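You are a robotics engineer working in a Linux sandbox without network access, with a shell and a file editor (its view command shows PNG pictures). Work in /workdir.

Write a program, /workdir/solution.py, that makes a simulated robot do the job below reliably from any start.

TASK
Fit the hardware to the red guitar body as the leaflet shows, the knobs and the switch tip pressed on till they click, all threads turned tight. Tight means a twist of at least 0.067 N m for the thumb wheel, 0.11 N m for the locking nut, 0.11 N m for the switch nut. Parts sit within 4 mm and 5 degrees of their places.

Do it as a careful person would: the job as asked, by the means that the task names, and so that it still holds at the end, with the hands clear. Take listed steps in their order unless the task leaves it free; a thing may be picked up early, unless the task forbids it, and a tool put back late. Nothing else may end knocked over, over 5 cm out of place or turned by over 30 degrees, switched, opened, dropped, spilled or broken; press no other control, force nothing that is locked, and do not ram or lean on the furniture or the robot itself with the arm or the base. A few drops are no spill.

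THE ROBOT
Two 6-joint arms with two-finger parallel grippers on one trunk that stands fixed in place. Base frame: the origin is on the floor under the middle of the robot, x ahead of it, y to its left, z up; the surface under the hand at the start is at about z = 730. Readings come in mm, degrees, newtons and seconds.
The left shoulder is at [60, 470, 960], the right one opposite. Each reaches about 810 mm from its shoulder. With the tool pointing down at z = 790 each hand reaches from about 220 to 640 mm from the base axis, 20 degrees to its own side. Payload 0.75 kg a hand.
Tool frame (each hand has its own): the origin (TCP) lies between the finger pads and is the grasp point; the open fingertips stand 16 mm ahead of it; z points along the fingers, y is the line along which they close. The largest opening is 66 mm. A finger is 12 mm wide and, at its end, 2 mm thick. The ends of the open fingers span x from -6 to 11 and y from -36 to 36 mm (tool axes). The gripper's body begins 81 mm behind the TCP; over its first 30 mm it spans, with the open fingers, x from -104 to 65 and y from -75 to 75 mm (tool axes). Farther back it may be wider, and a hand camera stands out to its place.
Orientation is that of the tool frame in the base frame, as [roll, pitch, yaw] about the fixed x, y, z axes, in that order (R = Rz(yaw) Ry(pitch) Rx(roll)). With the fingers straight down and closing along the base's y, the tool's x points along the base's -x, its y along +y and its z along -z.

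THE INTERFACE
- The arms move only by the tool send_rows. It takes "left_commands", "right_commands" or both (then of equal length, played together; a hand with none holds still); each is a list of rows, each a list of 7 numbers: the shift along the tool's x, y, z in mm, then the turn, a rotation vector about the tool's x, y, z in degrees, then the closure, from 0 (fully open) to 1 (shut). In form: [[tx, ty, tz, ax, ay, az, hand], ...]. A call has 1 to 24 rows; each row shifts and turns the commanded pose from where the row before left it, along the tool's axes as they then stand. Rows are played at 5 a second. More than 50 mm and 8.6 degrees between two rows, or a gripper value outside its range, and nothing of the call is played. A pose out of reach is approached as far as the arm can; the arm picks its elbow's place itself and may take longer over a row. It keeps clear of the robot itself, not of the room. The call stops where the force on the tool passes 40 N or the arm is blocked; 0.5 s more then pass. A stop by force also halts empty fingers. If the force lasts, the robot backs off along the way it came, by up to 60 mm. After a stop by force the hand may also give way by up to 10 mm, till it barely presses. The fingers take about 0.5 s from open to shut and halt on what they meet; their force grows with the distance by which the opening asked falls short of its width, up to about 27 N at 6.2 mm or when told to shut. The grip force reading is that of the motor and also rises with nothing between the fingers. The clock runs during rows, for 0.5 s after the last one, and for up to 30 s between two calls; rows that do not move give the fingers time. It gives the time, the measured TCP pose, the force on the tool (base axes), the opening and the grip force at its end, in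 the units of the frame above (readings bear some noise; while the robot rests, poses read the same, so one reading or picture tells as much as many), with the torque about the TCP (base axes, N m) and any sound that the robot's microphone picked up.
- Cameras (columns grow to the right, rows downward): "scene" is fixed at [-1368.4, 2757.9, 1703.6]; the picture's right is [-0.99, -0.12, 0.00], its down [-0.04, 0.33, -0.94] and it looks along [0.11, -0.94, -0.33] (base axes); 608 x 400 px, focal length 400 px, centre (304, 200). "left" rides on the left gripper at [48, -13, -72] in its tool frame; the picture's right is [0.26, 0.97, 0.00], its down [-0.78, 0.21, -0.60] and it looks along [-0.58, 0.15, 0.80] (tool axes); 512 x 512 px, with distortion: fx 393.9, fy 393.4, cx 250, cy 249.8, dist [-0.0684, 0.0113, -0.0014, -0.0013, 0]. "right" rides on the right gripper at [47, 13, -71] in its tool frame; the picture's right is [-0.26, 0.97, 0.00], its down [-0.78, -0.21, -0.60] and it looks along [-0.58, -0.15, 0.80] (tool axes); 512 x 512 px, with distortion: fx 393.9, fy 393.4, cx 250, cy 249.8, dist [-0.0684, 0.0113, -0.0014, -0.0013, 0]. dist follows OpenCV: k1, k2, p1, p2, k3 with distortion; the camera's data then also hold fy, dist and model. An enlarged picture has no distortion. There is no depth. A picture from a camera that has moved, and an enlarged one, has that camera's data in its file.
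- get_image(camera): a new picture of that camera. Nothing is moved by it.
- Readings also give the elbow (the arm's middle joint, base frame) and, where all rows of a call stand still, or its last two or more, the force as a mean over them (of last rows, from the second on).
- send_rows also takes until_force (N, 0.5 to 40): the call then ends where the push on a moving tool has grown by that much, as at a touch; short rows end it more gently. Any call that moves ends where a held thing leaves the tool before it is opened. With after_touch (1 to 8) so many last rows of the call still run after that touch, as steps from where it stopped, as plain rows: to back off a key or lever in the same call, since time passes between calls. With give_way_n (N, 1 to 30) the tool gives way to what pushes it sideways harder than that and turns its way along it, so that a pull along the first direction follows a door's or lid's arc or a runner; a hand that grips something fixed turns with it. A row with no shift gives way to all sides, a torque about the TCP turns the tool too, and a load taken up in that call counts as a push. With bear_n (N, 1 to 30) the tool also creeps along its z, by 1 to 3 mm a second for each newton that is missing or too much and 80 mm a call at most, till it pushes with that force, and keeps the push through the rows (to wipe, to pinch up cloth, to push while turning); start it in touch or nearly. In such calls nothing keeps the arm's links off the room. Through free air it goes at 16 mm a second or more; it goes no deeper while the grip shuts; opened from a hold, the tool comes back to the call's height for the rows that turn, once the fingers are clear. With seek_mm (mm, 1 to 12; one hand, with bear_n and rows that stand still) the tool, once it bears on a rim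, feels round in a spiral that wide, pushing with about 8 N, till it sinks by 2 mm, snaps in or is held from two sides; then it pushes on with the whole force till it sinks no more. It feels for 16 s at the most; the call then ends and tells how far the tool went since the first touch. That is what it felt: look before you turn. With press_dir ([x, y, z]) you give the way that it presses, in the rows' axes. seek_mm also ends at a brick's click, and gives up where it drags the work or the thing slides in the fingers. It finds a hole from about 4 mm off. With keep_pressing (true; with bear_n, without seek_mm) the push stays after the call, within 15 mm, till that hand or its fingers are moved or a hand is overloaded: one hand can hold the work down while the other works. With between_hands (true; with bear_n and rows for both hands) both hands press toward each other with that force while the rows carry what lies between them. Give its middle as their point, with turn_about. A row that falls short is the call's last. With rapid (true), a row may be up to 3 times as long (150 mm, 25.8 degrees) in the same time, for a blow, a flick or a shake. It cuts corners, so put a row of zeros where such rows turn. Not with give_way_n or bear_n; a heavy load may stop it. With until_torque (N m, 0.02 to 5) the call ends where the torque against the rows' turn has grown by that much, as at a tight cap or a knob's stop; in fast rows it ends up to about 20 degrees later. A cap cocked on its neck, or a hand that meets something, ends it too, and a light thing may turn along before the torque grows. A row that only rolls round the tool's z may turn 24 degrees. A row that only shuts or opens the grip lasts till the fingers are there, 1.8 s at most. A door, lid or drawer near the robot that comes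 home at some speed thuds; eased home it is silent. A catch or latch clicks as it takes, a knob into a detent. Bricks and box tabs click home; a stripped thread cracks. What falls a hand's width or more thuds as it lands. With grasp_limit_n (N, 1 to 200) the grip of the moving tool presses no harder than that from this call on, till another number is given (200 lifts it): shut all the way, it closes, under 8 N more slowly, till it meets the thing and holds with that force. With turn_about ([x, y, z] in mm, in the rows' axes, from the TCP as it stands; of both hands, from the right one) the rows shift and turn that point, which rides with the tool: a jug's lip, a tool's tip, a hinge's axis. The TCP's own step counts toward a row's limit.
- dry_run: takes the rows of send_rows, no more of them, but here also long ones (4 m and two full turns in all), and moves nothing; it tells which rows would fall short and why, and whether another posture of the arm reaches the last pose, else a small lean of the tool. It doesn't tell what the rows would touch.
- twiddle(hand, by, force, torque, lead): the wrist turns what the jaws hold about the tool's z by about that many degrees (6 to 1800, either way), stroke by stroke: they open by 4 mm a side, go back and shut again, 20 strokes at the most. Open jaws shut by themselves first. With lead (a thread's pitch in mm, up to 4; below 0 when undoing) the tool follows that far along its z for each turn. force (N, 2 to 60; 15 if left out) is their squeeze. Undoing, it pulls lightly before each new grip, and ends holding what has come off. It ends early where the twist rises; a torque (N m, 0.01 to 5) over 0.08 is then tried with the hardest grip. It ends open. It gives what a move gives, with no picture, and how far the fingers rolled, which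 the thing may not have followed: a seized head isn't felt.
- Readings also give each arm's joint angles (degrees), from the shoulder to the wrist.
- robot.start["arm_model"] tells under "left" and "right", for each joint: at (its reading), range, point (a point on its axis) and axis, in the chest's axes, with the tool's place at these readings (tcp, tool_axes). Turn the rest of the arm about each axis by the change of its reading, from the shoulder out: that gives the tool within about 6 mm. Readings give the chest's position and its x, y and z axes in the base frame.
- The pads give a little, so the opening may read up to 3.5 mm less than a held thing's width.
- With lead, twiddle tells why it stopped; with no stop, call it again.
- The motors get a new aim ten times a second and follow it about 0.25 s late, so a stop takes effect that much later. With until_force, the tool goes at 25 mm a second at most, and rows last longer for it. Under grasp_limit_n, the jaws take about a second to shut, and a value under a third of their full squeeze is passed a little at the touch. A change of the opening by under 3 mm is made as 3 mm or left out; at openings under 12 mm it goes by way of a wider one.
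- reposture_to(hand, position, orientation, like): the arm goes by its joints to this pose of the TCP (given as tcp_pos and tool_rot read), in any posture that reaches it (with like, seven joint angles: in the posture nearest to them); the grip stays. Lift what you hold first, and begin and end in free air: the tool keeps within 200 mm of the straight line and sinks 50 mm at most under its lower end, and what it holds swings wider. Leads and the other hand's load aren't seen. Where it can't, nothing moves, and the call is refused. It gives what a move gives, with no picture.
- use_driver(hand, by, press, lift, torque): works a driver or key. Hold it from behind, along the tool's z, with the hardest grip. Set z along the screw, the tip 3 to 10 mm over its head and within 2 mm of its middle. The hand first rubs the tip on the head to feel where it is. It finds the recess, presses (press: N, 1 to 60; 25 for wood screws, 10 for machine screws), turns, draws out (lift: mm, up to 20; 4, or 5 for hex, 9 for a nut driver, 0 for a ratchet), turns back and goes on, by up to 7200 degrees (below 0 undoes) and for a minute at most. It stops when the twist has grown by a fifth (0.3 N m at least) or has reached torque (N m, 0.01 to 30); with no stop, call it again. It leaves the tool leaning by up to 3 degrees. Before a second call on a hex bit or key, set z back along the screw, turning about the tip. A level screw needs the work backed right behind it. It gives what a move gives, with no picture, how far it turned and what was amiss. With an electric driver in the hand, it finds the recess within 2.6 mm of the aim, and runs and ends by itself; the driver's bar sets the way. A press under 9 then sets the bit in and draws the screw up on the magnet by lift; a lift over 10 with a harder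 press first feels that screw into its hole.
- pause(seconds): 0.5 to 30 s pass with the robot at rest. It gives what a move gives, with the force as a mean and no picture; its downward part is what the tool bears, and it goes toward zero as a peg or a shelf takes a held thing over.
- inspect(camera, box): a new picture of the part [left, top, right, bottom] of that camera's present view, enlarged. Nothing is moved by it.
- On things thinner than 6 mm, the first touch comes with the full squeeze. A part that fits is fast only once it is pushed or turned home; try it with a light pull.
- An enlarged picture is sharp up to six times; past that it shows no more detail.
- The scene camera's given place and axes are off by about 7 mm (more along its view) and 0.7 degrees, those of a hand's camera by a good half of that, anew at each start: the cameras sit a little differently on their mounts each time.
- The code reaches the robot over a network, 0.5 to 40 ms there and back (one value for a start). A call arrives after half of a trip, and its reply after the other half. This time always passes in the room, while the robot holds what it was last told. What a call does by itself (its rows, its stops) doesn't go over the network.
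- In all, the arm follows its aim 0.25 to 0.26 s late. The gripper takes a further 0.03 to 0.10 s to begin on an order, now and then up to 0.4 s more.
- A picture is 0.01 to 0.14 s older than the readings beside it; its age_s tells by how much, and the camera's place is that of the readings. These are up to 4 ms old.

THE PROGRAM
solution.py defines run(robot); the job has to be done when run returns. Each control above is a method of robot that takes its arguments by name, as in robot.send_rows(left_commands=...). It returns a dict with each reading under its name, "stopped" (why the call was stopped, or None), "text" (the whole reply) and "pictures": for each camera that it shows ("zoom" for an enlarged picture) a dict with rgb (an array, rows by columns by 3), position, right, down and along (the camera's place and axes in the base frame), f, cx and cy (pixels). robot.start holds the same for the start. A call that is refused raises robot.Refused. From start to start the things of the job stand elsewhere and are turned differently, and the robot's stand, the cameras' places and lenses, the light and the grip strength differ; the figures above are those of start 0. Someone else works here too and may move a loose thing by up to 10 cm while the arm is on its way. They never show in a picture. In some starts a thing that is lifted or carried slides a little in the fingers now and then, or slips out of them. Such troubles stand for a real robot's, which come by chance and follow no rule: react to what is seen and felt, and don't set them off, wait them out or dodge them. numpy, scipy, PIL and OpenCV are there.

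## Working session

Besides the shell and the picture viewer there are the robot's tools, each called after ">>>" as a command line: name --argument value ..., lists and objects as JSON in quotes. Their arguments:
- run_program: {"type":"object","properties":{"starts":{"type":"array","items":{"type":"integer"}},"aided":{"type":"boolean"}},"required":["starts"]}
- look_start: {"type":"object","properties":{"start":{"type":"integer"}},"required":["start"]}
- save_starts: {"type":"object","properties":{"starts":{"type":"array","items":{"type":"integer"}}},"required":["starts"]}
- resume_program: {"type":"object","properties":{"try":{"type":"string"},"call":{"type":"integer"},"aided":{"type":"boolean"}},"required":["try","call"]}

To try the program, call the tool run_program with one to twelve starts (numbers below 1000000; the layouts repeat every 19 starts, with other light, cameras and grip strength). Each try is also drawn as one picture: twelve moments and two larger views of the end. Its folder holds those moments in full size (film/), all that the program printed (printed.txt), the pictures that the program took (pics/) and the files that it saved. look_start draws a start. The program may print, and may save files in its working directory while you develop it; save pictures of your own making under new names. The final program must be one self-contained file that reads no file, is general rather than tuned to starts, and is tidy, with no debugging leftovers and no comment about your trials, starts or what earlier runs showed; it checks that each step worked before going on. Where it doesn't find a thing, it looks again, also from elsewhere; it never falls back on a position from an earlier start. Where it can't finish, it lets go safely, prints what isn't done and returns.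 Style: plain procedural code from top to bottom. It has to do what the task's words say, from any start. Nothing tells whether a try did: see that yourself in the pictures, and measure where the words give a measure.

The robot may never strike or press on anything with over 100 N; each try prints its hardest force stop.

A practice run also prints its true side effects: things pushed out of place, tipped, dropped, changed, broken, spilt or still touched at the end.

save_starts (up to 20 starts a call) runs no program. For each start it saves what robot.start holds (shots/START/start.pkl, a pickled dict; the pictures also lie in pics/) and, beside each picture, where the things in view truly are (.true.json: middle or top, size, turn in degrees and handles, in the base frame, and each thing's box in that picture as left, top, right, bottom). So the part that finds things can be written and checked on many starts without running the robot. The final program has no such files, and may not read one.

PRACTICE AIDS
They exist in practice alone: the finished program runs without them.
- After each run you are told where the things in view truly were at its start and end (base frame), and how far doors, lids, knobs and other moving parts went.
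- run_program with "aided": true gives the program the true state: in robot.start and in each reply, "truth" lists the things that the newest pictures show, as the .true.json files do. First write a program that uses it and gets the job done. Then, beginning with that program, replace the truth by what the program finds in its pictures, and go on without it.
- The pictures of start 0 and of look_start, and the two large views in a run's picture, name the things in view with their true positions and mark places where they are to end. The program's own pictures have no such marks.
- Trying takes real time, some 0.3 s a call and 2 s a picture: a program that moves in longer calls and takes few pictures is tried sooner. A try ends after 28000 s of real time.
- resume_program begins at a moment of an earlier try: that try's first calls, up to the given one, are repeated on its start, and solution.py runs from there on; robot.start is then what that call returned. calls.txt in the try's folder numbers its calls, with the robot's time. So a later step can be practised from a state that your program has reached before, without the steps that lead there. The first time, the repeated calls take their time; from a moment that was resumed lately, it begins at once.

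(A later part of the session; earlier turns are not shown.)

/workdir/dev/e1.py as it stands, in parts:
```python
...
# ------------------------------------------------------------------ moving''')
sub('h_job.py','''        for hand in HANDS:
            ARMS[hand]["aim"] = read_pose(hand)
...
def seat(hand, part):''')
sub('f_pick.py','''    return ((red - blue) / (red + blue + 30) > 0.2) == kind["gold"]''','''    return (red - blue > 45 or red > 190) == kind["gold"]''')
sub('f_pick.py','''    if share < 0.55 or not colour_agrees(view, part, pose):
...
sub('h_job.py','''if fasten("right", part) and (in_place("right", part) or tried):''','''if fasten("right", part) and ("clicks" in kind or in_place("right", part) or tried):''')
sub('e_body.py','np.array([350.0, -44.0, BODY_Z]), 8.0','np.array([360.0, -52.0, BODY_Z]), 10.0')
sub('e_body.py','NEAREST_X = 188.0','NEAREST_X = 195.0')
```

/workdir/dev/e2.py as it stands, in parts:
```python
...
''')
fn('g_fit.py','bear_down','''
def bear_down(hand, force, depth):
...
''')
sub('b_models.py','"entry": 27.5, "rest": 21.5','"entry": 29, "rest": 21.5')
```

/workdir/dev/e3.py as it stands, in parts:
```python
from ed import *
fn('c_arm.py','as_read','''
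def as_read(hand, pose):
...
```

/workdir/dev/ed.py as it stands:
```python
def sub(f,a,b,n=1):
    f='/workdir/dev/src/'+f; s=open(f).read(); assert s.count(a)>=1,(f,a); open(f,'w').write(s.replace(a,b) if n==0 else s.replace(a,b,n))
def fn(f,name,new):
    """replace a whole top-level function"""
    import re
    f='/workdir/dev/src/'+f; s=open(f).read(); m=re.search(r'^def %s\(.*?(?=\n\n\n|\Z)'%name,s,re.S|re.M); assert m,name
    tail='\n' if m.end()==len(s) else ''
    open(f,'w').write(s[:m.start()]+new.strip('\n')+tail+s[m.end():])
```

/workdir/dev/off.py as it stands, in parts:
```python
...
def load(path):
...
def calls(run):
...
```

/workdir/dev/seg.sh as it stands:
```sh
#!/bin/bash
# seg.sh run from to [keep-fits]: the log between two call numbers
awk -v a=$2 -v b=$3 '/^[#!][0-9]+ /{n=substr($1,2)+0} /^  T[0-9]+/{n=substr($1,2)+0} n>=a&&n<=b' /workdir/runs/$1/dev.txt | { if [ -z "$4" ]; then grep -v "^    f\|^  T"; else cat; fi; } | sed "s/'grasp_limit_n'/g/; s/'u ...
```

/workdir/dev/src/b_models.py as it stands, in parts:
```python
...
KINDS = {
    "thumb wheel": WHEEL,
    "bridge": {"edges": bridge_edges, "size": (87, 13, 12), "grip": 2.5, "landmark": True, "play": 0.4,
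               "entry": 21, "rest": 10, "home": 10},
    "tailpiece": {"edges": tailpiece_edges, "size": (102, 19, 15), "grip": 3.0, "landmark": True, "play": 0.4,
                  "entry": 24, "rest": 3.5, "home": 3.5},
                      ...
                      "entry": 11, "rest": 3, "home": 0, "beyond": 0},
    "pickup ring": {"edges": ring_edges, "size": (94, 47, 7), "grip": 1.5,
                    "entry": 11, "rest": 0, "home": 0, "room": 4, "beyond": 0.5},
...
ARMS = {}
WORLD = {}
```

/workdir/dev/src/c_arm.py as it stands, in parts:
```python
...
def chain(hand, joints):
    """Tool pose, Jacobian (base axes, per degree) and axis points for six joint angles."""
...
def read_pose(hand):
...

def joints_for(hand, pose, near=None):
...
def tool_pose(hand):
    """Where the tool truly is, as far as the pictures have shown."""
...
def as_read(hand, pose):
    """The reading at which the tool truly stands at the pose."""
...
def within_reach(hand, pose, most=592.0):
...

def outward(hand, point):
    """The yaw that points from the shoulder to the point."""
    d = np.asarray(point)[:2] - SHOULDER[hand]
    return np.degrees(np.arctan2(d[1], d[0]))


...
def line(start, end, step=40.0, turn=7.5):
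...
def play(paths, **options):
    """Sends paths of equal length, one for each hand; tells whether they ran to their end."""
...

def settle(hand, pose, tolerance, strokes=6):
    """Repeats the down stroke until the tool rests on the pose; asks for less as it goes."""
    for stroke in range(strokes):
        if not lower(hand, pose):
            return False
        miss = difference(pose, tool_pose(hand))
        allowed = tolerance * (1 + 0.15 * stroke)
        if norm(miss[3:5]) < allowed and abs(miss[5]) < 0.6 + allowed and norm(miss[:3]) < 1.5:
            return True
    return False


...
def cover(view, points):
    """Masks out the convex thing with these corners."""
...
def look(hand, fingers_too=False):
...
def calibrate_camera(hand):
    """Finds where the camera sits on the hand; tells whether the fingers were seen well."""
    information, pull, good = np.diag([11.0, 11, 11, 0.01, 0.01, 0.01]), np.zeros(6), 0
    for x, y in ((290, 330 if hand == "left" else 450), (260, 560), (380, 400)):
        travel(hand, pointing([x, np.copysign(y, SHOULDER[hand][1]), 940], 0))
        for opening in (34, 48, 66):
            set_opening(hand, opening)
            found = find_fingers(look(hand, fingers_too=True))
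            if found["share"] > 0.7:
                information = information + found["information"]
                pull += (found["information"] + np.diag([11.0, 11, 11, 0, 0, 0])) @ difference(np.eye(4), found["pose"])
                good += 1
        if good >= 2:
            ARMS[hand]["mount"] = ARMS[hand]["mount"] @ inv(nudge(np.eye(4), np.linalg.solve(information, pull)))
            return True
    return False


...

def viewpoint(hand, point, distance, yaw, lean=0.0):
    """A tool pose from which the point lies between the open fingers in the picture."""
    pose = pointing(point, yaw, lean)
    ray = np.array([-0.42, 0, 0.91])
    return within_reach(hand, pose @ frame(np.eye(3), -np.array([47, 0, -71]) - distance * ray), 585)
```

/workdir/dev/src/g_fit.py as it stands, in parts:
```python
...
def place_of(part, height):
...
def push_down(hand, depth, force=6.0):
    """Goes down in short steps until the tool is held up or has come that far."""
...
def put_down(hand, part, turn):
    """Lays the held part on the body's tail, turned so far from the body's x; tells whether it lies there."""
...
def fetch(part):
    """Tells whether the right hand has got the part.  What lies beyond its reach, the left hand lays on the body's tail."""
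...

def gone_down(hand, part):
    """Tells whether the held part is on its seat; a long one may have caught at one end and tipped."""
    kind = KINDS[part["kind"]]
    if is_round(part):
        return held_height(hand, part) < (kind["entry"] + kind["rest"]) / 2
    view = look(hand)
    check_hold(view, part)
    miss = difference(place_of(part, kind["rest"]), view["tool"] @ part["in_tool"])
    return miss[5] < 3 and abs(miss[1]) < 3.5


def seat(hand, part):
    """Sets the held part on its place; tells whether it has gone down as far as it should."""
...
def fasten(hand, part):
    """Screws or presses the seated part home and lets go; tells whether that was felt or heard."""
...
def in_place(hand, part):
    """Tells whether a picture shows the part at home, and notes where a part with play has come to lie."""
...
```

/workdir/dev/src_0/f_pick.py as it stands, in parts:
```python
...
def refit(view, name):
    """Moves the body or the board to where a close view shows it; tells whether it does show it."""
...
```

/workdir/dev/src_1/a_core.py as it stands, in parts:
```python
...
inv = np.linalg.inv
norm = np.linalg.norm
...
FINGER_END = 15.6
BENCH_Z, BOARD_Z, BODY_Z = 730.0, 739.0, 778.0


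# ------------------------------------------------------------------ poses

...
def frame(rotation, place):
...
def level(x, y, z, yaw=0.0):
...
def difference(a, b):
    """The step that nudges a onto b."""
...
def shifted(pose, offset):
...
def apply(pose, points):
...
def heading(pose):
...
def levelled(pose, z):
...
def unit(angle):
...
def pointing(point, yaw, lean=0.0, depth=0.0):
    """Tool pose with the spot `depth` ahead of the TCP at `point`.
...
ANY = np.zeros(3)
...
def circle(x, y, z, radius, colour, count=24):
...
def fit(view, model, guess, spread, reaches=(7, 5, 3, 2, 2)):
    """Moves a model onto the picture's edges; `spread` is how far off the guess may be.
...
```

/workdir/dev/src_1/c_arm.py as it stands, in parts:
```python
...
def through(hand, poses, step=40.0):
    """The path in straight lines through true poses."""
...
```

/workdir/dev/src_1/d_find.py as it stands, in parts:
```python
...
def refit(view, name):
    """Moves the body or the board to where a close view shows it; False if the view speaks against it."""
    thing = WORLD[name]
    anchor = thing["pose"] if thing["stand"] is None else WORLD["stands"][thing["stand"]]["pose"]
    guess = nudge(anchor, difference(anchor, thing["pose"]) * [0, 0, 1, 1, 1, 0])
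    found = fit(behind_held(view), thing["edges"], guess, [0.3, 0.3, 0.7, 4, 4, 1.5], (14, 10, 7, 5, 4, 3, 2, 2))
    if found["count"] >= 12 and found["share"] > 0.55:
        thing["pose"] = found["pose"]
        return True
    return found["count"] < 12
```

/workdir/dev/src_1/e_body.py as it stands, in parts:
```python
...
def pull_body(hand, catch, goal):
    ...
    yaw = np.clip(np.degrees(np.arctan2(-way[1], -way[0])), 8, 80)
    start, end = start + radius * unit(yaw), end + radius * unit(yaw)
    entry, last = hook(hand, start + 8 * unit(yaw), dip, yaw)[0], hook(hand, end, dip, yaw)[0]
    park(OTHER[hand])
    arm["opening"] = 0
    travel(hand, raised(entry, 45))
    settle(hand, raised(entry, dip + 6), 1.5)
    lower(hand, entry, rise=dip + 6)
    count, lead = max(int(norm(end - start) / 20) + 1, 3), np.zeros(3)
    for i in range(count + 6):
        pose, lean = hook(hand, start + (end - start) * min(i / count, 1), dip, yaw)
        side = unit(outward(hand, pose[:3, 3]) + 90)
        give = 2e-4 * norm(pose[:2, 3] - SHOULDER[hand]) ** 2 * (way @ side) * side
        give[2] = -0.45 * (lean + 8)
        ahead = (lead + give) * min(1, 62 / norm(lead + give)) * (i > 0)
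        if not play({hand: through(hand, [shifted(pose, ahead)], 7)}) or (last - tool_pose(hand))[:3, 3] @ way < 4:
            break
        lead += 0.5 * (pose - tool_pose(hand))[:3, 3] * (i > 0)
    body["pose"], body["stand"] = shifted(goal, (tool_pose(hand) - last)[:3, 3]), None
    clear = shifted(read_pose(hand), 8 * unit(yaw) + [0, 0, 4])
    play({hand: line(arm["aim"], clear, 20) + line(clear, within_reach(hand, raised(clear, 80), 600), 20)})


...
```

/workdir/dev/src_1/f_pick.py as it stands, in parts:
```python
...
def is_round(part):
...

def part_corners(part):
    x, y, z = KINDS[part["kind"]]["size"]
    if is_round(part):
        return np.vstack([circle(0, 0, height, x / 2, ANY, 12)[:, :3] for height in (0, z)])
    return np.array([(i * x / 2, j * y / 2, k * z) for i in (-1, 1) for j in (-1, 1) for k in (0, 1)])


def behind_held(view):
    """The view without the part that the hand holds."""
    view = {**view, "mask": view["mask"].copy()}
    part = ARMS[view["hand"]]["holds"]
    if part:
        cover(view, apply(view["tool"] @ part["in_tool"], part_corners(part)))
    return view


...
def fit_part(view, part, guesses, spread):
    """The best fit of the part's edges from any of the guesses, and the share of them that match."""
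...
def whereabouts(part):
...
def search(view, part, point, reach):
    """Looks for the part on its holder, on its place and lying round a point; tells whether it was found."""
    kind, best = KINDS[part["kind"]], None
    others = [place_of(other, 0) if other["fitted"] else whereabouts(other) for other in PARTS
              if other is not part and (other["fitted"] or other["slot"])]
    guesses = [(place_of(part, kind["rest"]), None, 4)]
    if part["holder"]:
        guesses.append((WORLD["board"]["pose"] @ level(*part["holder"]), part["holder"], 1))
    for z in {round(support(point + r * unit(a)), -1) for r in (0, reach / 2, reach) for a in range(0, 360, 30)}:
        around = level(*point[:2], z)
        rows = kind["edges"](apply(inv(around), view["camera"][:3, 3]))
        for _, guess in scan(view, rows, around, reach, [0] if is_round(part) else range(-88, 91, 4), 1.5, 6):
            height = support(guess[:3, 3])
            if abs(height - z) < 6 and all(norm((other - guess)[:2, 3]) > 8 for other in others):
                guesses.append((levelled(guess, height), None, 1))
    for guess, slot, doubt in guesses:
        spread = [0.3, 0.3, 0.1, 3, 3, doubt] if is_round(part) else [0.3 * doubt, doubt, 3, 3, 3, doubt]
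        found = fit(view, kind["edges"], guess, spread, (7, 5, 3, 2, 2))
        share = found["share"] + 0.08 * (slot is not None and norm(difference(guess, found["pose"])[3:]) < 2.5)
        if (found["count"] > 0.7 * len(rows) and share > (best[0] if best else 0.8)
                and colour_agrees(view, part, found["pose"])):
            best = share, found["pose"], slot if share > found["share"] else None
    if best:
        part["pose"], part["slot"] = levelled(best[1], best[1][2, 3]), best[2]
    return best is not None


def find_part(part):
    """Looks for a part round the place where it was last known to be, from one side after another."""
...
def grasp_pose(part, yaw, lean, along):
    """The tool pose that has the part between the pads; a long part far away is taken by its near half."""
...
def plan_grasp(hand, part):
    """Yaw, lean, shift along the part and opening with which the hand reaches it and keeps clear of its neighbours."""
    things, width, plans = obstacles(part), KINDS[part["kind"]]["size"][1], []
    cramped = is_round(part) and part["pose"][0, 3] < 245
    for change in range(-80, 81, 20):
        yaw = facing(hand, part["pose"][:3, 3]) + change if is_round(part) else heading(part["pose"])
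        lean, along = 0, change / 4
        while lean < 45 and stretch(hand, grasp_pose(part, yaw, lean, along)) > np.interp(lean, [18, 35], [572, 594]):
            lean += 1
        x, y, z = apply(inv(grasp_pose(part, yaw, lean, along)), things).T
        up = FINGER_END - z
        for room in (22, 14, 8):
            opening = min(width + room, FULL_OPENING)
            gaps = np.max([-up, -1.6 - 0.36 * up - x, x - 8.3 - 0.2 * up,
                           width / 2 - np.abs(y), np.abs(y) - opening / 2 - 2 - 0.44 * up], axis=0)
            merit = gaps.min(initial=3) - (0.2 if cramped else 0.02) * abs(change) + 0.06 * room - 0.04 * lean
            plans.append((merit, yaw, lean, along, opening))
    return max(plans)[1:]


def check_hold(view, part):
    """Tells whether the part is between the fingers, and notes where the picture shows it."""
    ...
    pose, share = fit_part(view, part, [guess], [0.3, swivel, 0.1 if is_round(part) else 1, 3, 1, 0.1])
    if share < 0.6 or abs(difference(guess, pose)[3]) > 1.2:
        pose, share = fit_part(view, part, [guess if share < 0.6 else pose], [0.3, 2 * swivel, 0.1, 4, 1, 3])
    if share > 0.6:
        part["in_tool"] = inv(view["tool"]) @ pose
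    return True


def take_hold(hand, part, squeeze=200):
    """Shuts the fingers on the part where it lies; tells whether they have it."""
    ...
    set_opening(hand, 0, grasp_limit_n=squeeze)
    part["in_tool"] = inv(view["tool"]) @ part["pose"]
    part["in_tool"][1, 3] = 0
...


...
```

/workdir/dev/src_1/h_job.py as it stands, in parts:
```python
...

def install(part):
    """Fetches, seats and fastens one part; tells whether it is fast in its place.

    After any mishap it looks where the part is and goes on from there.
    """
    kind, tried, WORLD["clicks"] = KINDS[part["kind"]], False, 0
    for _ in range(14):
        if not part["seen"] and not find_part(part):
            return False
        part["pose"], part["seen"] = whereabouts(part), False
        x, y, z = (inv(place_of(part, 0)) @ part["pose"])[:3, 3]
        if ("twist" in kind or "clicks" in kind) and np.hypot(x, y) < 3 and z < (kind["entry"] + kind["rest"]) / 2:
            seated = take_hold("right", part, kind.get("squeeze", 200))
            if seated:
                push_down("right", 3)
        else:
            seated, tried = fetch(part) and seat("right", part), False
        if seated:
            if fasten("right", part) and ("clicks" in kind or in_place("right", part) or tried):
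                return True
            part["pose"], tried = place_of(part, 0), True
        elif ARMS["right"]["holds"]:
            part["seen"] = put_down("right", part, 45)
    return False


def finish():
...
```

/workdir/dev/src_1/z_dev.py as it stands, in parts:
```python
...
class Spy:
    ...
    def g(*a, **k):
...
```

View /workdir/pics/m1.png

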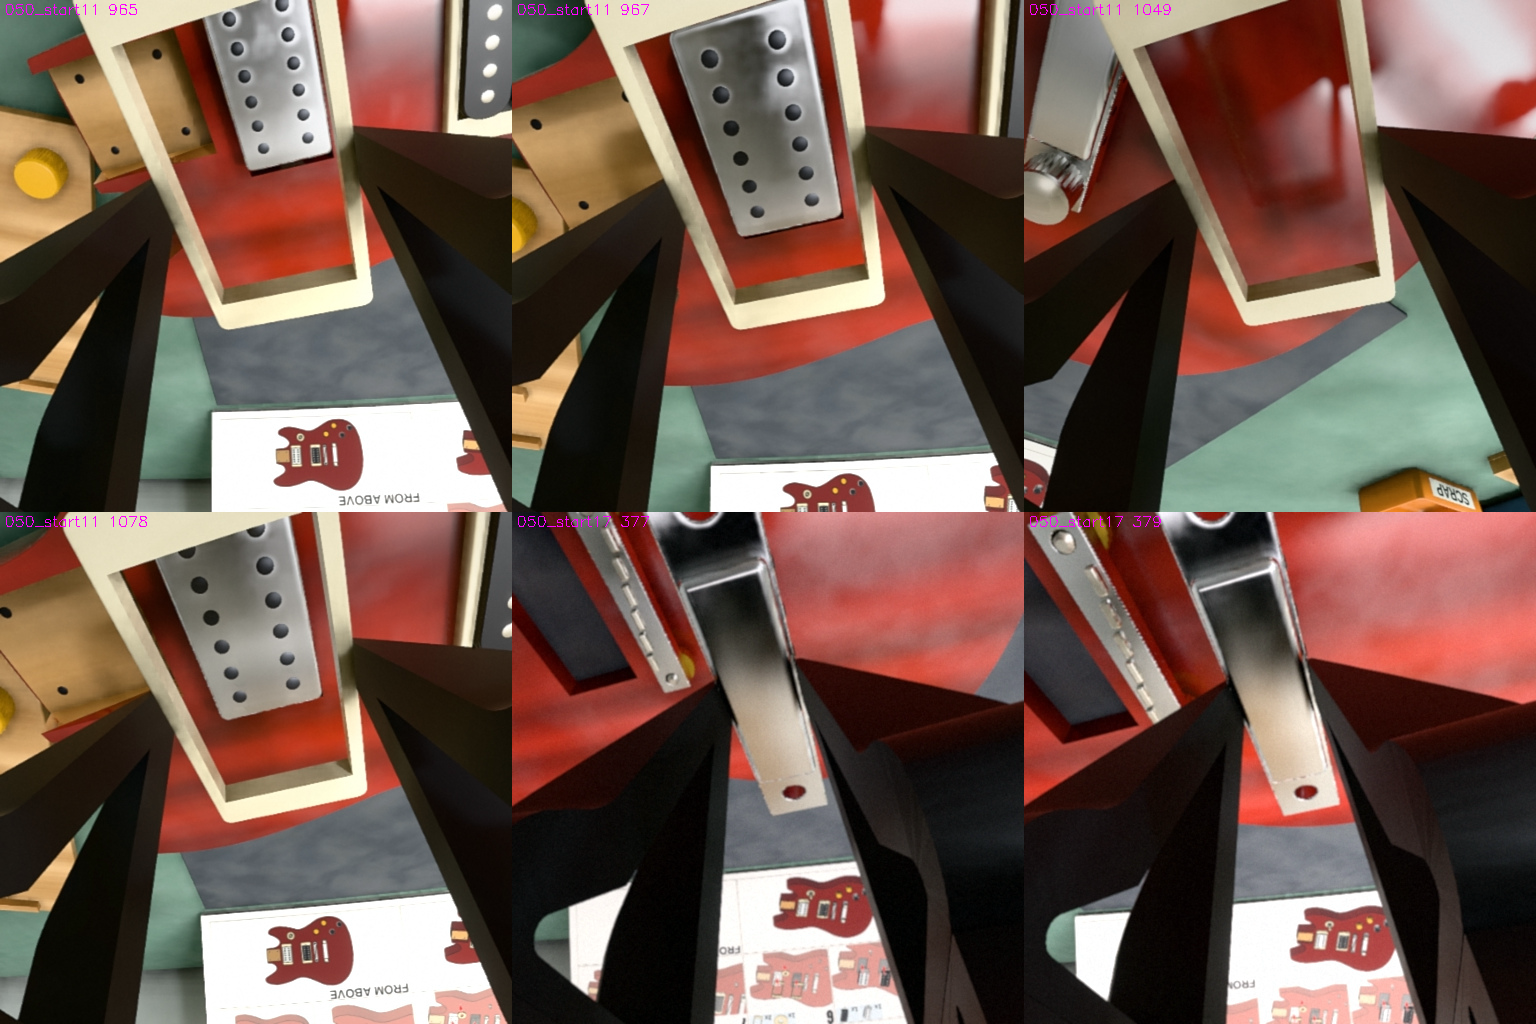

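```bash
cd /workdir/dev; s(){ echo "== $1"; W=130 ./seg.sh $1 $2 $3 1 ; }; s 050_start0 250 268 | tail -42; s 050_start12 660 666 | tail -14; s 050_start14 371 377 | tail -14;  s 050_start2 323 329 | tail -12; s 050_start2 340 347| tail -12
```

```text
 f0255 bridge 100 0.53 [ 0. -2.23 1.73 1.5 0.13 0.73] [750.88 255.92 730.73] -26.3
 f0255 bridge 100 0.50 [-0.01 -1.07 1.08 0.95 -0.21 0.43] [586.94 401.73 730.43] -2.9
 f0255 bridge 100 0.69 [-0.08 -0.23 2.66 2.05 0.76 0.64] [629.45 282.13 730.64] 30.7
 f0255 bridge 100 0.62 [-0.01 -1.05 -0.27 -1.1 1.4 0.28] [593.9 401.9 730.28] -0.3
= find_part bridge -> True calls 252-255 t=437 cpu 0.3
#256 442s l [631.4 282.7 796.6] F[-3.7 1.9 2.2] o35.0/0.0 
 T257 [717.0 306.0 736.0] y-62.0 t0 |
 f0257 bridge 66 0.03 [ 0. 0. -1.29 -0.48 -1.89 -0. ] [636.08 283.84 730.63] 29.7
 f0257 bridge 94 0.06 [ 0. 0. -0.99 -1.1 -1.53 -0. ] [648.84 288.47 730.63] 28.0
 f0257 bridge 57 0.18 [-0. 0. -0.26 0.51 -0.5 -0. ] [651.46 279.47 730.63] 24.8
 f0257 bridge 67 0.03 [ 0.03 0.02 -1.27 -0.24 -1.88 -0.29] [636.28 283.97 730.34] 29.7
 f0257 bridge 94 0.07 [ 0.06 0.01 -0.89 -0.05 -3.34 -0.31] [650.64 287.4 730.32] 28.1
 f0257 bridge 58 0.19 [-0.02 0.09 -0.9 0.66 -0.06 -0.18] [651.41 279.93 730.45] 24.1
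#258 444s l [630.5 282.8 837.8] F[1.7 0.2 -5.2] o35.0/0.0 
= pick left bridge -> False calls 255-258 t=444 cpu 0.2
#259 448s l [508.7 323.6 903.5] F[1.5 -0.7 3.1] o65.9/0.1 
 T260 [717.0 306.0 736.0] y-62.0 t0 |
 f0260 bridge 0 0.00 [ 0. -0. 0. 0. -0. -0.] [358.42 -52.05 788.42] 7.5
 f0260 bridge 100 1.00 [-0.06 -0.53 0.85 0.32 0.22 0.39] [722.7 310.05 730.39] 28.8
 f0260 bridge 100 0.61 [ 0.02 0. -1.97 -0.08 0.32 0.19] [757.1 253.02 730.19] -30.0
 f0260 bridge 100 0.47 [ 0.01 -1.69 -1.85 1.21 -0.11 0.7 ] [749.08 256.61 730.7 ] -25.8
 f0260 bridge 100 0.59 [ 0.01 -0.34 0.89 0.21 0.48 0.22] [586.26 401.67 730.22] -3.1
 f0260 bridge 100 0.76 [-0.06 -0.35 0.7 4.19 0.24 0.8 ] [717.11 307.38 730.8 ] 28.7
 f0260 bridge 100 0.62 [ 0.01 -0.01 0.05 -1.62 0.7 -0.21] [763.42 251.08 729.79] -27.9
= find_part bridge -> True calls 258-260 t=448 cpu 0.3
#261 453s l [700.4 297.1 795.6] F[-5.2 2.7 2.6] o35.0/0.1 
 T262 [717.0 306.0 736.0] y-62.0 t0 |
 f0262 bridge 71 1.00 [ 0. 0. -0.45 1.82 1.66 0. ] [723.49 312.38 730.39] 28.4
 f0262 bridge 71 1.00 [ 0. 0.01 -0.46 -0.15 -0.33 0. ] [723.52 312.4 730.39] 28.4
 f0262 bridge 97 0.57 [ 0. 0.02 -0.53 -0.62 -0.45 -0. ] [732.79 317.38 730.39] 28.3
 f0262 bridge 76 0.93 [ 0.02 1.59 -0.23 3.32 1.69 -0.2 ] [724.8 313.13 730.19] 28.6
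 f0262 bridge 71 0.97 [ 0.01 0.55 -0.38 0.02 -0.35 0.1 ] [723.68 312.47 730.49] 28.5
 f0262 bridge 97 0.68 [ 0.37 2.95 -0.11 -1.58 -0.19 -1.34] [731.83 317.14 729.05] 28.7
#263 455s l [704.5 297.3 756.6] F[-14.7 7.1 4.4] o35.0/0.0 
 T264 [717.0 306.0 736.0] y-62.0 t0 |
 f0264 bridge 100 0.78 [ 0.01 0.04 0.02 -0.49 0.2 0. ] [722.97 312.33 730.39] 28.4
 f0264 bridge 100 0.89 [ 0.04 -0.85 -0.13 -0.84 -0.04 1.07] [722.78 311.95 731.46] 28.3
#265 457s l [703.4 299.1 755.3] F[-13.8 6.6 7.8] o34.8/0.0 
#266 459s l [704.1 298.9 754.4] F[-3.3 2.6 7.0] o34.8/0.1 
#267 462s l [702.4 299.1 753.8] F[-5.2 2.7 11.8] o34.6/0.0 
#268 464s l [696.1 300.8 781.2] F[11.0 -4.1 -5.1] o35.0/0.0 
= pick left bridge -> False calls 260-268 t=464 cpu 0.3
 f0663 open_pickup 123 0.67 [ 0.04 -0.07 2.02 0.24 -0.24 -0.26] [494.24 265.26 729.74] 2.0
 f0663 open_pickup 123 0.70 [ 0.02 0.22 -2.19 0.06 -0.21 -0.36] [453.58 263.79 729.64] 1.8
 f0663 open_pickup 123 0.50 [ 0.02 -0.13 1.89 -0.09 0.09 -0.18] [504.41 265.59 729.82] 1.9
= find_part open-coil pickup -> True calls 660-663 t=1044 cpu 0.4
#664 1048s l [475.1 260.9 810.4] F[0.5 0.4 3.6] o60.1/0.1 
 T665 [418.0 268.0 742.0] y-87.0 t0 |
 f0665 open_pickup 142 0.04 [-0. -0. -0.03 -1.46 1. 0. ] [472.4 265.35 729.44] 1.9
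 f0665 open_pickup 139 0.30 [ 0. -0. 0.34 -2.05 0.31 -0. ] [457.61 271.17 729.44] 2.3
 f0665 open_pickup 142 0.14 [ 0. -0. 4.06 0.5 1.73 -0. ] [468.82 276.02 729.44] 12.0
 f0665 open_pickup 142 0.06 [ 0.02 -0.05 -1.03 -1.55 0.69 2.15] [472.33 265.04 731.59] 0.9
 f0665 open_pickup 140 0.31 [ 0.27 0.06 0.36 -1.99 0.57 -0.77] [457.66 271.44 728.67] 2.3
 f0665 open_pickup 142 0.13 [ 0.02 -0.1 4.02 0.72 1.95 -1.01] [469.01 276.26 728.43] 12.0
#666 1050s l [473.8 261.8 854.1] F[-0.5 -0.7 -4.4] o60.1/0.1 
= pick left open-coil pickup -> False calls 663-666 t=1050 cpu 0.2
== 050_start14
#371 611s r [332.8 75.6 801.9] F[-2.5 -4.0 1.8] o40.6/0.0 
#372 613s r [336.3 78.1 804.1] F[1.5 1.4 3.3] o40.6/0.0 
#373 615s r [335.1 75.5 801.6] F[0.1 -0.2 2.0] o40.6/0.1 
#374 617s r [334.1 75.9 802.8] F[1.6 1.5 2.2] o40.6/0.0 
#375 620s r [335.0 74.4 800.9] F[-4.6 -8.4 3.4] o40.6/0.0 
#376 622s r [335.5 79.5 807.7] F[1.1 2.4 3.4] o40.6/0.0 
#377 624s r [335.9 78.5 848.2] F[0.9 2.2 -4.2] o40.6/0.1 
= pick right tailpiece -> False calls 366-377 t=624 cpu 0.4
 f0326 tailpiece 116 0.41 [-0.02 0.31 0.05 -0.71 -0.12 -0.46] [591.29 398.88 729.54] 0.0
= find_part tailpiece -> True calls 323-326 t=542 cpu 0.4
#327 546s l [683.3 338.9 797.6] F[1.4 -1.2 3.3] o40.5/0.0 
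 T328 [715.0 396.0 737.0] y-103.0 t0 |
 f0328 tailpiece 80 0.00 [0. 0. 0. 0. 0. 0.] [681.92 348.04 729.87] -4.4
 f0328 tailpiece 116 0.04 [ 0. -0.01 0.09 6.85 4.18 0. ] [702.69 365.35 729.87] 1.7
 f0328 tailpiece 107 0.00 [0. 0. 0. 0. 0. 0.] [694.27 352.09 729.87] 1.6
 f0328 tailpiece 80 0.00 [0. 0. 0. 0. 0. 0.] [681.92 348.04 729.87] -4.4
 f0328 tailpiece 114 0.04 [-0.07 -0.03 1.02 0.04 4.21 1.25] [695.88 365.2 731.12] 2.6
 f0328 tailpiece 107 0.00 [0. 0. 0. 0. 0. 0.] [694.27 352.09 729.87] 1.6
#329 549s l [682.3 338.8 837.3] F[0.9 -0.5 -5.6] o40.5/0.1 
= pick left tailpiece -> False calls 326-329 t=549 cpu 0.3
 f0341 tailpiece 116 0.74 [-0. -0.11 0.09 -0.14 -0.09 0. ] [711.62 400.08 731.51] -12.4
 f0341 tailpiece 116 0.82 [-0.23 -0.51 0.01 -0.02 -0.16 0.21] [711.72 399.99 731.72] -12.4
#342 570s l [713.9 392.2 750.9] F[1.4 0.5 1.3] o40.5/0.0 
#343 571s {g: 200} l [713.8 392.6 750.1] F[9.0 -1.5 2.3] o18.3/27.3 
#344 573s l [709.7 393.9 773.9] F[0.8 -0.5 -5.7] o18.3/26.9 
 T345 [711.0 398.0 761.0] y-103.0 t1 |
 f0345 tailpiece 86 0.78 [-0.13 -0.28 0.01 -1.11 -0.07 -0.05] [706.78 401.93 755.77] -12.4
 in tool [ 6.55 -0.07 17.7 ] [-22.05 0.08 -52.89]
= pick left tailpiece -> True calls 331-345 t=573 cpu 0.6
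!346 575s l [709.7 396.2 862.3] F[-3.8 0.7 -1.4] o0.0/17.9 row 4 (left hand): the held thing left the tool; the commanded pose is 
= put_down left tailpiece -> False calls 345-346 t=575 cpu 0.1
#347 578s l [563.5 412.6 888.0] F[0.1 -0.1 3.4] o66.0/0.1 
```

```bash
cd /workdir/dev; python3 - <<'E'
from off import *
B=np.array([(x,y,z) for x in (-104,65) for y in (-75,75) for z in (-81,-111)],float)
for run in ['050_start%d'%s for s in (0,1,2,3,6,10,11,12,14,15,17,18)]+['051_start12','051_start14','051_start15']:
    o=[]
    for n,name,kw,r in calls(run):
        WORLD['reply']=r; T=read_pose('right'); p=apply(T,B); o.append((p[:,1].min(),n,T[:3,3].round(),round(heading(T)),bool(r['stopped']),r['right_opening']))
    o.sort(key=lambda a:a[0]); print(run,[(round(a[0]),)+a[1:] for a in o[:1]],[(round(a[0]),)+a[1:] for a in o if a[4] and a[1]<12][:2])
E
python3 - <<'E'
import cv2,numpy as np
a=cv2.imread('/workdir/start0/pics/000_scene.png'); b=cv2.imread('/workdir/start0/pics/000_right.png')
a=cv2.resize(a,None,fx=1.28,fy=1.28)[:512]
cv2.imwrite('/workdir/pics/m1.png',np.hstack([a,b]))
E
```

```text
050_start0 [(-637, 1069, array([ 394., -542.,  760.]), 168, False, 48.5)] []
050_start1 [(-638, 1030, array([ 433., -539.,  792.]), 166, False, 24.5)] []
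050_start2 [(-576, 834, array([ 673., -488.,  796.]), 166, False, 45.9)] []
050_start3 [(-614, 816, array([ 577., -515.,  763.]), 166, False, 65.8)] []
050_start6 [(-621, 1042, array([ 442., -532.,  767.]), 171, False, 48.0)] []
050_start10 [(-587, 500, array([ 410., -488.,  760.]), 168, False, 38.7)] []
050_start11 [(-616, 962, array([ 594., -512.,  796.]), 161, False, 45.8)] []
050_start12 [(-615, 1134, array([ 393., -528.,  760.]), 172, False, 47.9)] []
050_start14 [(-591, 571, array([ 523., -486.,  791.]), -146, False, 16.0)] []
050_start15 [(-610, 1082, array([ 496., -517.,  759.]), 171, False, 48.4)] []
050_start17 [(-623, 928, array([ 579., -514.,  796.]), 158, False, 45.8)] []
050_start18 [(-596, 1145, array([ 541., -484.,  763.]), 161, False, 65.9)] []
051_start12 [(-681, 44, array([ 469., -567.,  848.]), 157, True, 65.9)] [(-675, 8, array([ 523., -567.,  856.]), 162, True, 65.9), (-673, 9, array([ 518., -567.,  837.]), 163, True, 65.9)]
051_start14 [(-689, 45, array([ 480., -577.,  836.]), 159, True, 65.9)] [(-685, 8, array([ 526., -579.,  854.]), 162, True, 65.9), (-684, 9, array([ 525., -579.,  830.]), 163, True, 65.9)]
051_start15 [(-686, 42, array([ 402., -576.,  794.]), 158, True, 65.9)] [(-681, 8, array([ 523., -575.,  856.]), 162, True, 65.9), (-680, 4, array([ 497., -576.,  839.]), 163, True, 65.9)]
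```

View /workdir/pics/m1.png

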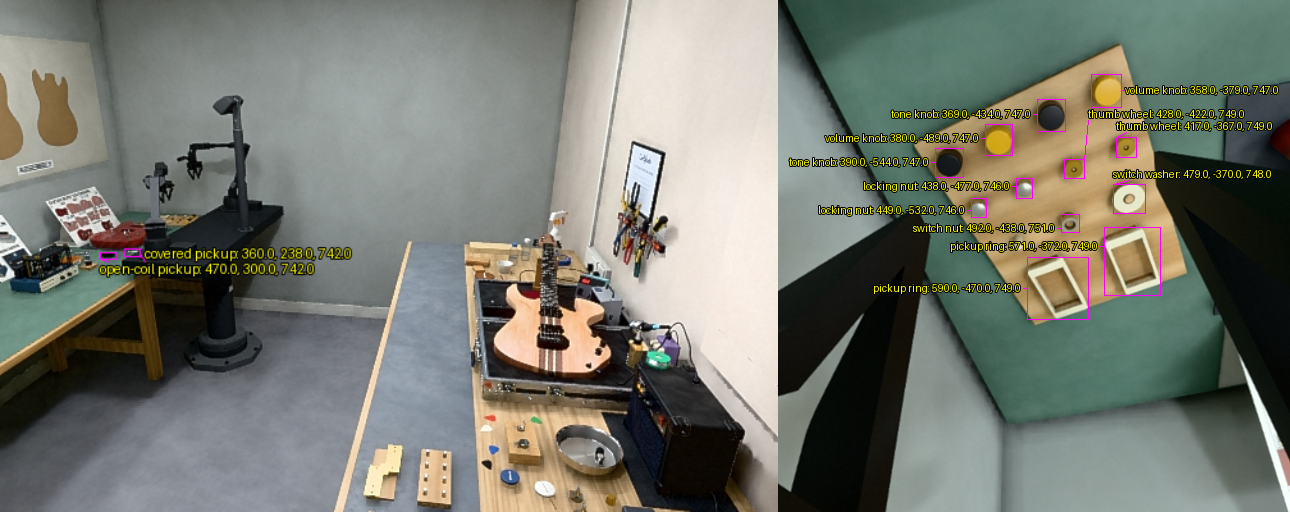

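```bash
cd /workdir/dev; cat > e4.py <<'E'
from ed import *
sub('a_core.py','''BENCH_Z, BOARD_Z, BODY_Z = 730.0, 739.0, 778.0
''','''BENCH_Z, BOARD_Z, BODY_Z = 730.0, 739.0, 778.0
WALL_Y = -650.0
GRIPPER_CORNERS = [(x, y, -96) for x in (-104, 65) for y in (-75, 75)]
''')
sub('c_arm.py','''def outward(hand, point):''','''def past_wall(pose):
    """How far the gripper would come nearer to the wall on the right than it may."""
    return max(0, WALL_Y - apply(pose, GRIPPER_CORNERS)[:, 1].min())


def outward(hand, point):''')
fn('c_arm.py','viewpoint','''
def viewpoint(hand, point, distance, yaw, lean=0.0):
    """A tool pose from which the point lies between the open fingers in the picture."""
    camera, ray = np.array([47, 0, -71]), np.array([-0.42, 0, 0.91])
    pose = pointing(point, yaw, lean) @ frame(np.eye(3), -camera - distance * ray)
    return within_reach(hand, shifted(pose, [0, past_wall(pose), 0]), 585)
''')
sub('c_arm.py','(260, 560)','(260, 540)')
sub('c_arm.py','tolerance, strokes=6)','tolerance, strokes=8)')
sub('f_pick.py','''        x, y, z = apply(inv(grasp_pose(part, yaw, lean, along)), things).T
''','''        pose = grasp_pose(part, yaw, lean, along)
        x, y, z = apply(inv(pose), things).T
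''')
sub('f_pick.py','plans.append((merit, yaw,','plans.append((merit - past_wall(pose), yaw,')
fn('f_pick.py','part_corners','''
def part_pieces(part):
    """The corners of the convex pieces that make up the part."""
    kind = KINDS[part["kind"]]
    x, y, z = kind["size"]
    if is_round(part):
        return [np.vstack([circle(0, 0, height, x / 2, ANY, 12)[:, :3] for height in (0, z)])]
    box = np.array([(i / 2, j / 2, k) for i in (-1, 1) for j in (-1, 1) for k in (0, 1)])
    if "window" not in kind:
        return [box * [x, y, z]]
    corners = np.vstack([box * [x, y, z], box * [*kind["window"], z]])
    return [corners[side * corners[:, axis] > 0] for axis in (0, 1) for side in (-1, 1)]
''')
sub('f_pick.py','''    if part:
        cover(view, apply(view["tool"] @ part["in_tool"], part_corners(part)))
''','''    for corners in part_pieces(part) if part else ():
        cover(view, apply(view["tool"] @ part["in_tool"], corners))
''')
sub('b_models.py','"size": (94, 47, 7), "grip": 1.5,','"size": (94, 47, 7), "window": (71, 39), "grip": 1.5,')
sub('d_find.py','''    if found["count"] >= 12 and found["share"] > 0.55:
''','''    if found["count"] >= max(12, 6 * norm((found["pose"] - guess)[:2, 3])) and found["share"] > 0.55:
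''')
sub('f_pick.py','''    if share < 0.6 or abs(difference(guess, pose)[3]) > 1.2:
        pose, share = fit_part(view, part, [guess if share < 0.6 else pose], [0.3, 2 * swivel, 0.1, 4, 1, 3])
''','''    if share < 0.6 or abs(difference(guess, pose)[3]) > 1.2:
        slid = [guess @ level(x, 0, z) for x in (0, -4, 4) for z in (0, -4, 4)]
        pose, share = fit_part(view, part, slid if share < 0.6 else [pose], [0.3, 2 * swivel, 0.1, 4, 1, 3])
''')
sub('f_pick.py','part["in_tool"] = inv(view["tool"]) @ part["pose"]','part["in_tool"] = inv(tool_pose(hand)) @ part["pose"]')
fn('g_fit.py','gone_down','''
def gone_down(hand, part):
    """Tells whether the held part is on its seat; it may have slid off beside it, or caught at one end and tipped."""
    kind, view = KINDS[part["kind"]], look(hand)
    check_hold(view, part)
    seat_pose, pose = place_of(part, kind["rest"]), view["tool"] @ part["in_tool"]
    x, y, z = (inv(seat_pose) @ pose)[:3, 3]
    if is_round(part):
        return z < (kind["entry"] - kind["rest"]) / 2 and np.hypot(x, y) < 3.5
    return z < 3 and abs(difference(seat_pose, pose)[1]) < 3.5
''')
# pull
sub('e_body.py','''    count, lead = max(int(norm(end - start) / 20) + 1, 3), np.zeros(3)
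''','''    slack = joints_for(hand, arm["aim"]) - joints_for(hand, read_pose(hand))

    def aim_at(pose):
        return chain(hand, joints_for(hand, as_read(hand, pose)) + slack)[0]

    count, lead = max(int(norm(end - start) / 20) + 1, 3), np.zeros(3)
''')
sub('e_body.py','''        if not play({hand: through(hand, [shifted(pose, ahead)], 7)}) or (last - tool_pose(hand))[:3, 3] @ way < 4:
''','''        if not play({hand: line(arm["aim"], aim_at(shifted(pose, ahead)), 7)}) or (last - tool_pose(hand))[:3, 3] @ way < 4:
''')
sub('e_body.py','''    clear = shifted(read_pose(hand), 8 * unit(yaw) + [0, 0, 4])
''','''    clear = aim_at(shifted(tool_pose(hand), 8 * unit(yaw) + [0, 0, 4]))
''')
E
python3 e4.py; ./build.sh x0.py; grep -n "share = found" -B8 -A8 src/f_pick.py | head -40; W=150 ./seg.sh 050_start14 1221 1231 1 | grep -v "^#" | awk 'NR<14'
```

```text
89-        rows = kind["edges"](apply(inv(around), view["camera"][:3, 3]))
90-        for _, guess in scan(view, rows, around, reach, [0] if is_round(part) else range(-88, 91, 4), 1.5, 6):
91-            height = support(guess[:3, 3])
92-            if abs(height - z) < 6 and all(norm((other - guess)[:2, 3]) > 8 for other in others):
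93-                guesses.append((levelled(guess, height), None, 1))
94-    for guess, slot, doubt in guesses:
95-        spread = [0.3, 0.3, 0.1, 3, 3, doubt] if is_round(part) else [0.3 * doubt, doubt, 3, 3, 3, doubt]
96-        found = fit(view, kind["edges"], guess, spread, (7, 5, 3, 2, 2))
97:        share = found["share"] + 0.08 * (slot is not None and norm(difference(guess, found["pose"])[3:]) < 2.5)
98-        if (found["count"] > 0.7 * len(rows) and share > (best[0] if best else 0.8)
99-                and colour_agrees(view, part, found["pose"])):
100-            best = share, found["pose"], slot if share > found["share"] else None
101-    if best:
102-        part["pose"], part["slot"] = levelled(best[1], best[1][2, 3]), best[2]
103-    return best is not None
104-
105-
= press_from_above right switch tip -> None calls 1208-1221 t=1898 cpu 0.1
= fasten right switch tip -> False calls 1188-1221 t=1898 cpu 0.2
 T1223 [307.0 -173.0 809.0] y-34.0 t1 |
 f1223 tip 45 0.62 [-0.02 0. 0. 0.19 -0.56 1.28] [ 303.37 -179.6 799.29] 12.9
 f1223 tip 0 0.00 [-0. -0. 0. 0. 0. 0.] [ 570.97 -472.37 735.05] 2.7
 f1223 tip 45 0.33 [ 0. 0. -0. 0.45 1.61 0.08] [ 315.91 -163.91 776.83] -0.0
 f1223 tip 44 0.59 [-0.01 -0.01 0. 5.26 -0.02 0.25] [ 376.22 -227.05 777.78] 0.0
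 f1223 tip 45 0.36 [-0.01 -0.01 0. 0.19 1.19 0.12] [407.15 -30.84 778.84] 0.0
 f1223 tip 45 0.38 [ 0.01 -0.01 -0. -2.19 2.13 0.09] [308.77 -29.89 777.15] -0.0
 f1223 tip 45 0.47 [ 0. 0. -0. 2.7 4.48 0.56] [390.16 -50.05 778.88] -0.0
 f1223 tip 45 0.40 [-0.02 0.01 0. 1.77 6.97 0.55] [ 417.73 -161.55 779.03] 0.0
 T1225 [307.0 -173.0 809.0] y-34.0 t1 |
 f1225 tip 45 0.69 [-0.01 0. 0. 0.31 -0.07 1.07] [ 303.39 -179.09 799.08] 12.9
```

```bash
cd /workdir/dev; cat > e5.py <<'E'
from ed import *
sub('f_pick.py','guesses = [(place_of(part, kind["rest"]), None, 4)]','guesses = [(place_of(part, kind["rest"]), None, 4, 0.15)]')
sub('f_pick.py','part["holder"], 1))','part["holder"], 1, 0.08))')
sub('f_pick.py','guesses.append((levelled(guess, height), None, 1))','guesses.append((levelled(guess, height), None, 1, 0))')
sub('f_pick.py','for guess, slot, doubt in guesses:','for guess, slot, doubt, bonus in guesses:')
sub('f_pick.py','''        share = found["share"] + 0.08 * (slot is not None and norm(difference(guess, found["pose"])[3:]) < 2.5)
''','''        as_guessed = norm(difference(guess, found["pose"])[3:] / [1, 1, doubt]) < 2.5
        share = found["share"] + bonus * as_guessed
''')
sub('f_pick.py','slot if share > found["share"] else None','slot if as_guessed else None')
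fn('h_job.py','install','''
def install(part):
    """Fetches, seats and fastens one part; tells whether it is fast in its place.

    After any mishap it looks where the part is and goes on from there.
    """
    kind, tried = KINDS[part["kind"]], False
    for _ in range(14):
        if not part["seen"] and not find_part(part):
            return False
        part["pose"], part["seen"] = whereabouts(part), False
        x, y, z = (inv(place_of(part, 0)) @ part["pose"])[:3, 3]
        if "twist" in kind and np.hypot(x, y) < 3 and z < (kind["entry"] + kind["rest"]) / 2:
            seated = take_hold("right", part, kind["squeeze"])
            if seated:
                push_down("right", 3)
        else:
            seated, tried = fetch(part) and seat("right", part), False
        if seated:
            if fasten("right", part) and ("clicks" in kind or in_place("right", part) or tried):
                return True
            part["pose"], part["seen"], tried = place_of(part, kind["rest"]), "clicks" in kind, True
        elif ARMS["right"]["holds"]:
            part["seen"] = put_down("right", part, 45)
    return False
''')
E
python3 e5.py; ./build.sh x0.py; python3 - <<'E'
from off import *
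v=load('../runs/050_start11/v0967.pkl')
b=behind_held(v); 
print(refit(v,'body'),WORLD['body']['pose'][:3,3])
f=fit(b,body_edges,WORLD['body']['pose'],[.3,.3,.7,4,4,1.5]); print(f['count'],f['share'])
v=load('../runs/050_start17/v0377.pkl'); p=ARMS['right']['holds']; print(p['in_tool'][:3,3]); check_hold(v,p); print(p['in_tool'][:3,3])
v=load('../runs/050_start11/v0669.pkl'); p=ARMS['right']['holds']; print(p['in_tool'][:3,3]); check_hold(v,p); print(p['in_tool'][:3,3])
E
```

```text
True [357.73 -50.91 778.12]
157 0.9936305732484076
[ 3.74  0.   19.19]
[ 5.64 -0.27 23.79]
[ 7.38  0.   34.13]
[ 9.51 -0.1  38.24]
```

```bash
cd /workdir/dev; cat > t23.py <<'E'
from off import *
import sys,time
for kindname in ('tailpiece','bridge'):
  for st in (0,1,2,3,6,10,11,12,14,15,17,18):
    out=[]
    for p in sorted(glob.glob('../runs/050_start%d/v0[2-5]*.pkl'%st)):
        st_=pickle.load(open(p,'rb')); A=pickle.loads(st_[2])[1]; h=st_[0]['hand']
        if h!='right' or not A[h]['holds'] or A[h]['holds']['kind']!=kindname: continue
        v=load(p); part=ARMS[h]['holds']; g=v['tool']@part['in_tool']
        p1,s1=fit_part(v,part,[g],[.3,3,1,3,1,.1])
        p2,s2=fit_part(v,part,[g@level(x,0,z) for x in (0,-4,4) for z in (0,-4,4)],[.3,6,.1,4,1,3])
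        d=difference(p1,p2); out.append('%.2f/%.2f(%.1f,%.1f)'%(s1,s2,d[3],d[5]))
        if len(out)>=6: break
    print(kindname[:4],st,*out)
E
time python3 t23.py
```

```text
tail 0 0.97/0.97(0.1,-0.1) 0.98/0.97(-0.2,0.3) 0.99/0.97(-0.1,0.2) 0.84/0.88(-0.1,0.1)
tail 1 0.96/0.99(-0.4,0.8) 0.87/0.96(-0.2,0.3) 0.96/0.99(-1.4,1.0) 0.85/0.87(-0.3,-0.1)
tail 2 0.92/1.00(-0.7,1.1) 0.92/0.98(-0.8,1.4) 0.89/0.99(-0.7,1.2) 0.82/0.80(-1.9,1.2)
tail 3 0.43/0.98(-1.4,-4.3) 0.47/0.99(-1.2,-4.1) 0.43/1.00(-1.2,-4.2) 0.51/0.80(-0.2,-4.2) 0.47/0.97(-0.5,-4.1) 0.61/0.81(-1.0,-1.3)
tail 6 0.89/0.95(-0.5,0.7) 0.94/0.95(-0.1,0.2) 0.98/0.99(-0.1,0.2) 0.77/0.72(2.2,-1.0)
tail 10 0.91/0.90(-0.2,0.3) 0.88/0.93(-0.3,0.5) 0.90/0.96(-0.3,0.5) 0.76/0.79(-0.1,0.1)
tail 11 0.95/0.96(0.4,-0.6) 0.95/0.95(0.1,-0.2) 0.95/0.97(-0.9,0.1) 0.81/0.83(0.0,0.1)
tail 12 0.81/0.98(1.3,-2.0) 0.91/0.95(-0.2,0.4) 0.95/0.97(-0.2,0.3) 0.85/0.84(0.1,-0.1)
tail 14 0.85/0.95(-0.4,-0.7) 0.90/0.90(0.1,-0.2) 0.96/0.96(0.0,-0.1) 0.84/0.85(0.0,-0.0)
tail 15 0.89/0.94(-0.9,1.5) 0.89/0.91(-0.5,0.8) 0.85/0.92(-1.1,1.6) 0.80/0.77(-0.5,1.4)
tail 17 0.52/0.95(0.4,-4.5) 0.50/0.92(1.3,-4.9) 0.56/0.94(-0.5,-4.1) 0.57/0.99(0.2,-3.8) 0.57/0.97(1.1,-4.2) 0.53/1.00(0.2,-3.9)
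tail 18 0.90/0.99(-0.4,0.7) 0.90/0.90(0.1,-0.2) 0.94/0.99(-0.4,0.6) 0.81/0.82(-0.5,0.4)
brid 0 0.91/0.89(0.6,-0.9) 0.79/0.91(-1.0,1.5) 0.95/0.91(0.3,-0.5) 0.82/0.90(-0.9,1.4)
brid 1 0.91/0.97(0.5,-0.9) 0.84/0.97(-1.2,2.1) 0.92/0.82(2.7,-2.2) 0.78/0.74(2.5,-1.7)
brid 2 0.67/0.95(0.7,-3.6) 0.97/0.97(-0.2,0.3) 0.91/0.94(0.5,-0.8) 0.99/1.00(-0.3,0.7)
brid 3 0.61/0.93(1.2,0.7) 0.83/0.65(0.4,-2.7) 0.91/0.91(-0.1,0.1) 0.80/0.85(-1.3,1.9)
brid 6 0.93/0.96(-0.4,0.7) 0.88/0.86(0.6,-1.1) 0.87/0.88(1.5,-1.3) 0.93/0.96(-0.3,0.6)
brid 10 0.91/0.93(0.4,-0.8) 0.89/0.93(-0.4,0.7) 0.89/0.92(-0.3,0.6) 0.86/0.86(-0.4,0.6)
brid 11 0.92/0.92(0.4,-0.7) 0.96/0.96(-0.2,0.3) 0.94/0.99(-0.2,0.4) 0.90/0.81(0.5,-0.7)
brid 12 0.95/0.97(1.4,-2.3) 0.84/0.95(-1.1,1.9) 0.92/0.95(-0.0,0.0) 0.82/0.85(-0.8,1.4)
brid 14 0.72/0.90(1.0,-2.3) 0.75/0.77(-0.3,0.6) 0.76/0.89(-0.3,0.6) 0.78/0.82(-3.6,4.0)
brid 15 0.87/0.94(0.5,-0.8) 0.80/0.95(-0.9,1.3) 0.95/0.89(0.5,-0.7) 0.78/0.88(-0.6,0.9)
brid 17 0.94/0.94(0.3,-0.5) 0.83/0.84(-0.3,0.4) 0.88/0.80(0.3,-0.4) 0.82/0.88(-3.6,1.4)
brid 18 0.81/0.87(-1.1,-2.4) 0.87/0.91(-0.1,-0.3) 0.96/0.96(0.5,1.8) 0.89/0.93(0.9,-2.1) 0.96/0.98(0.1,0.3) 0.87/0.91(0.4,-1.8)
real	0m12.839s
user	0m12.533s
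sys	0m0.119s
```

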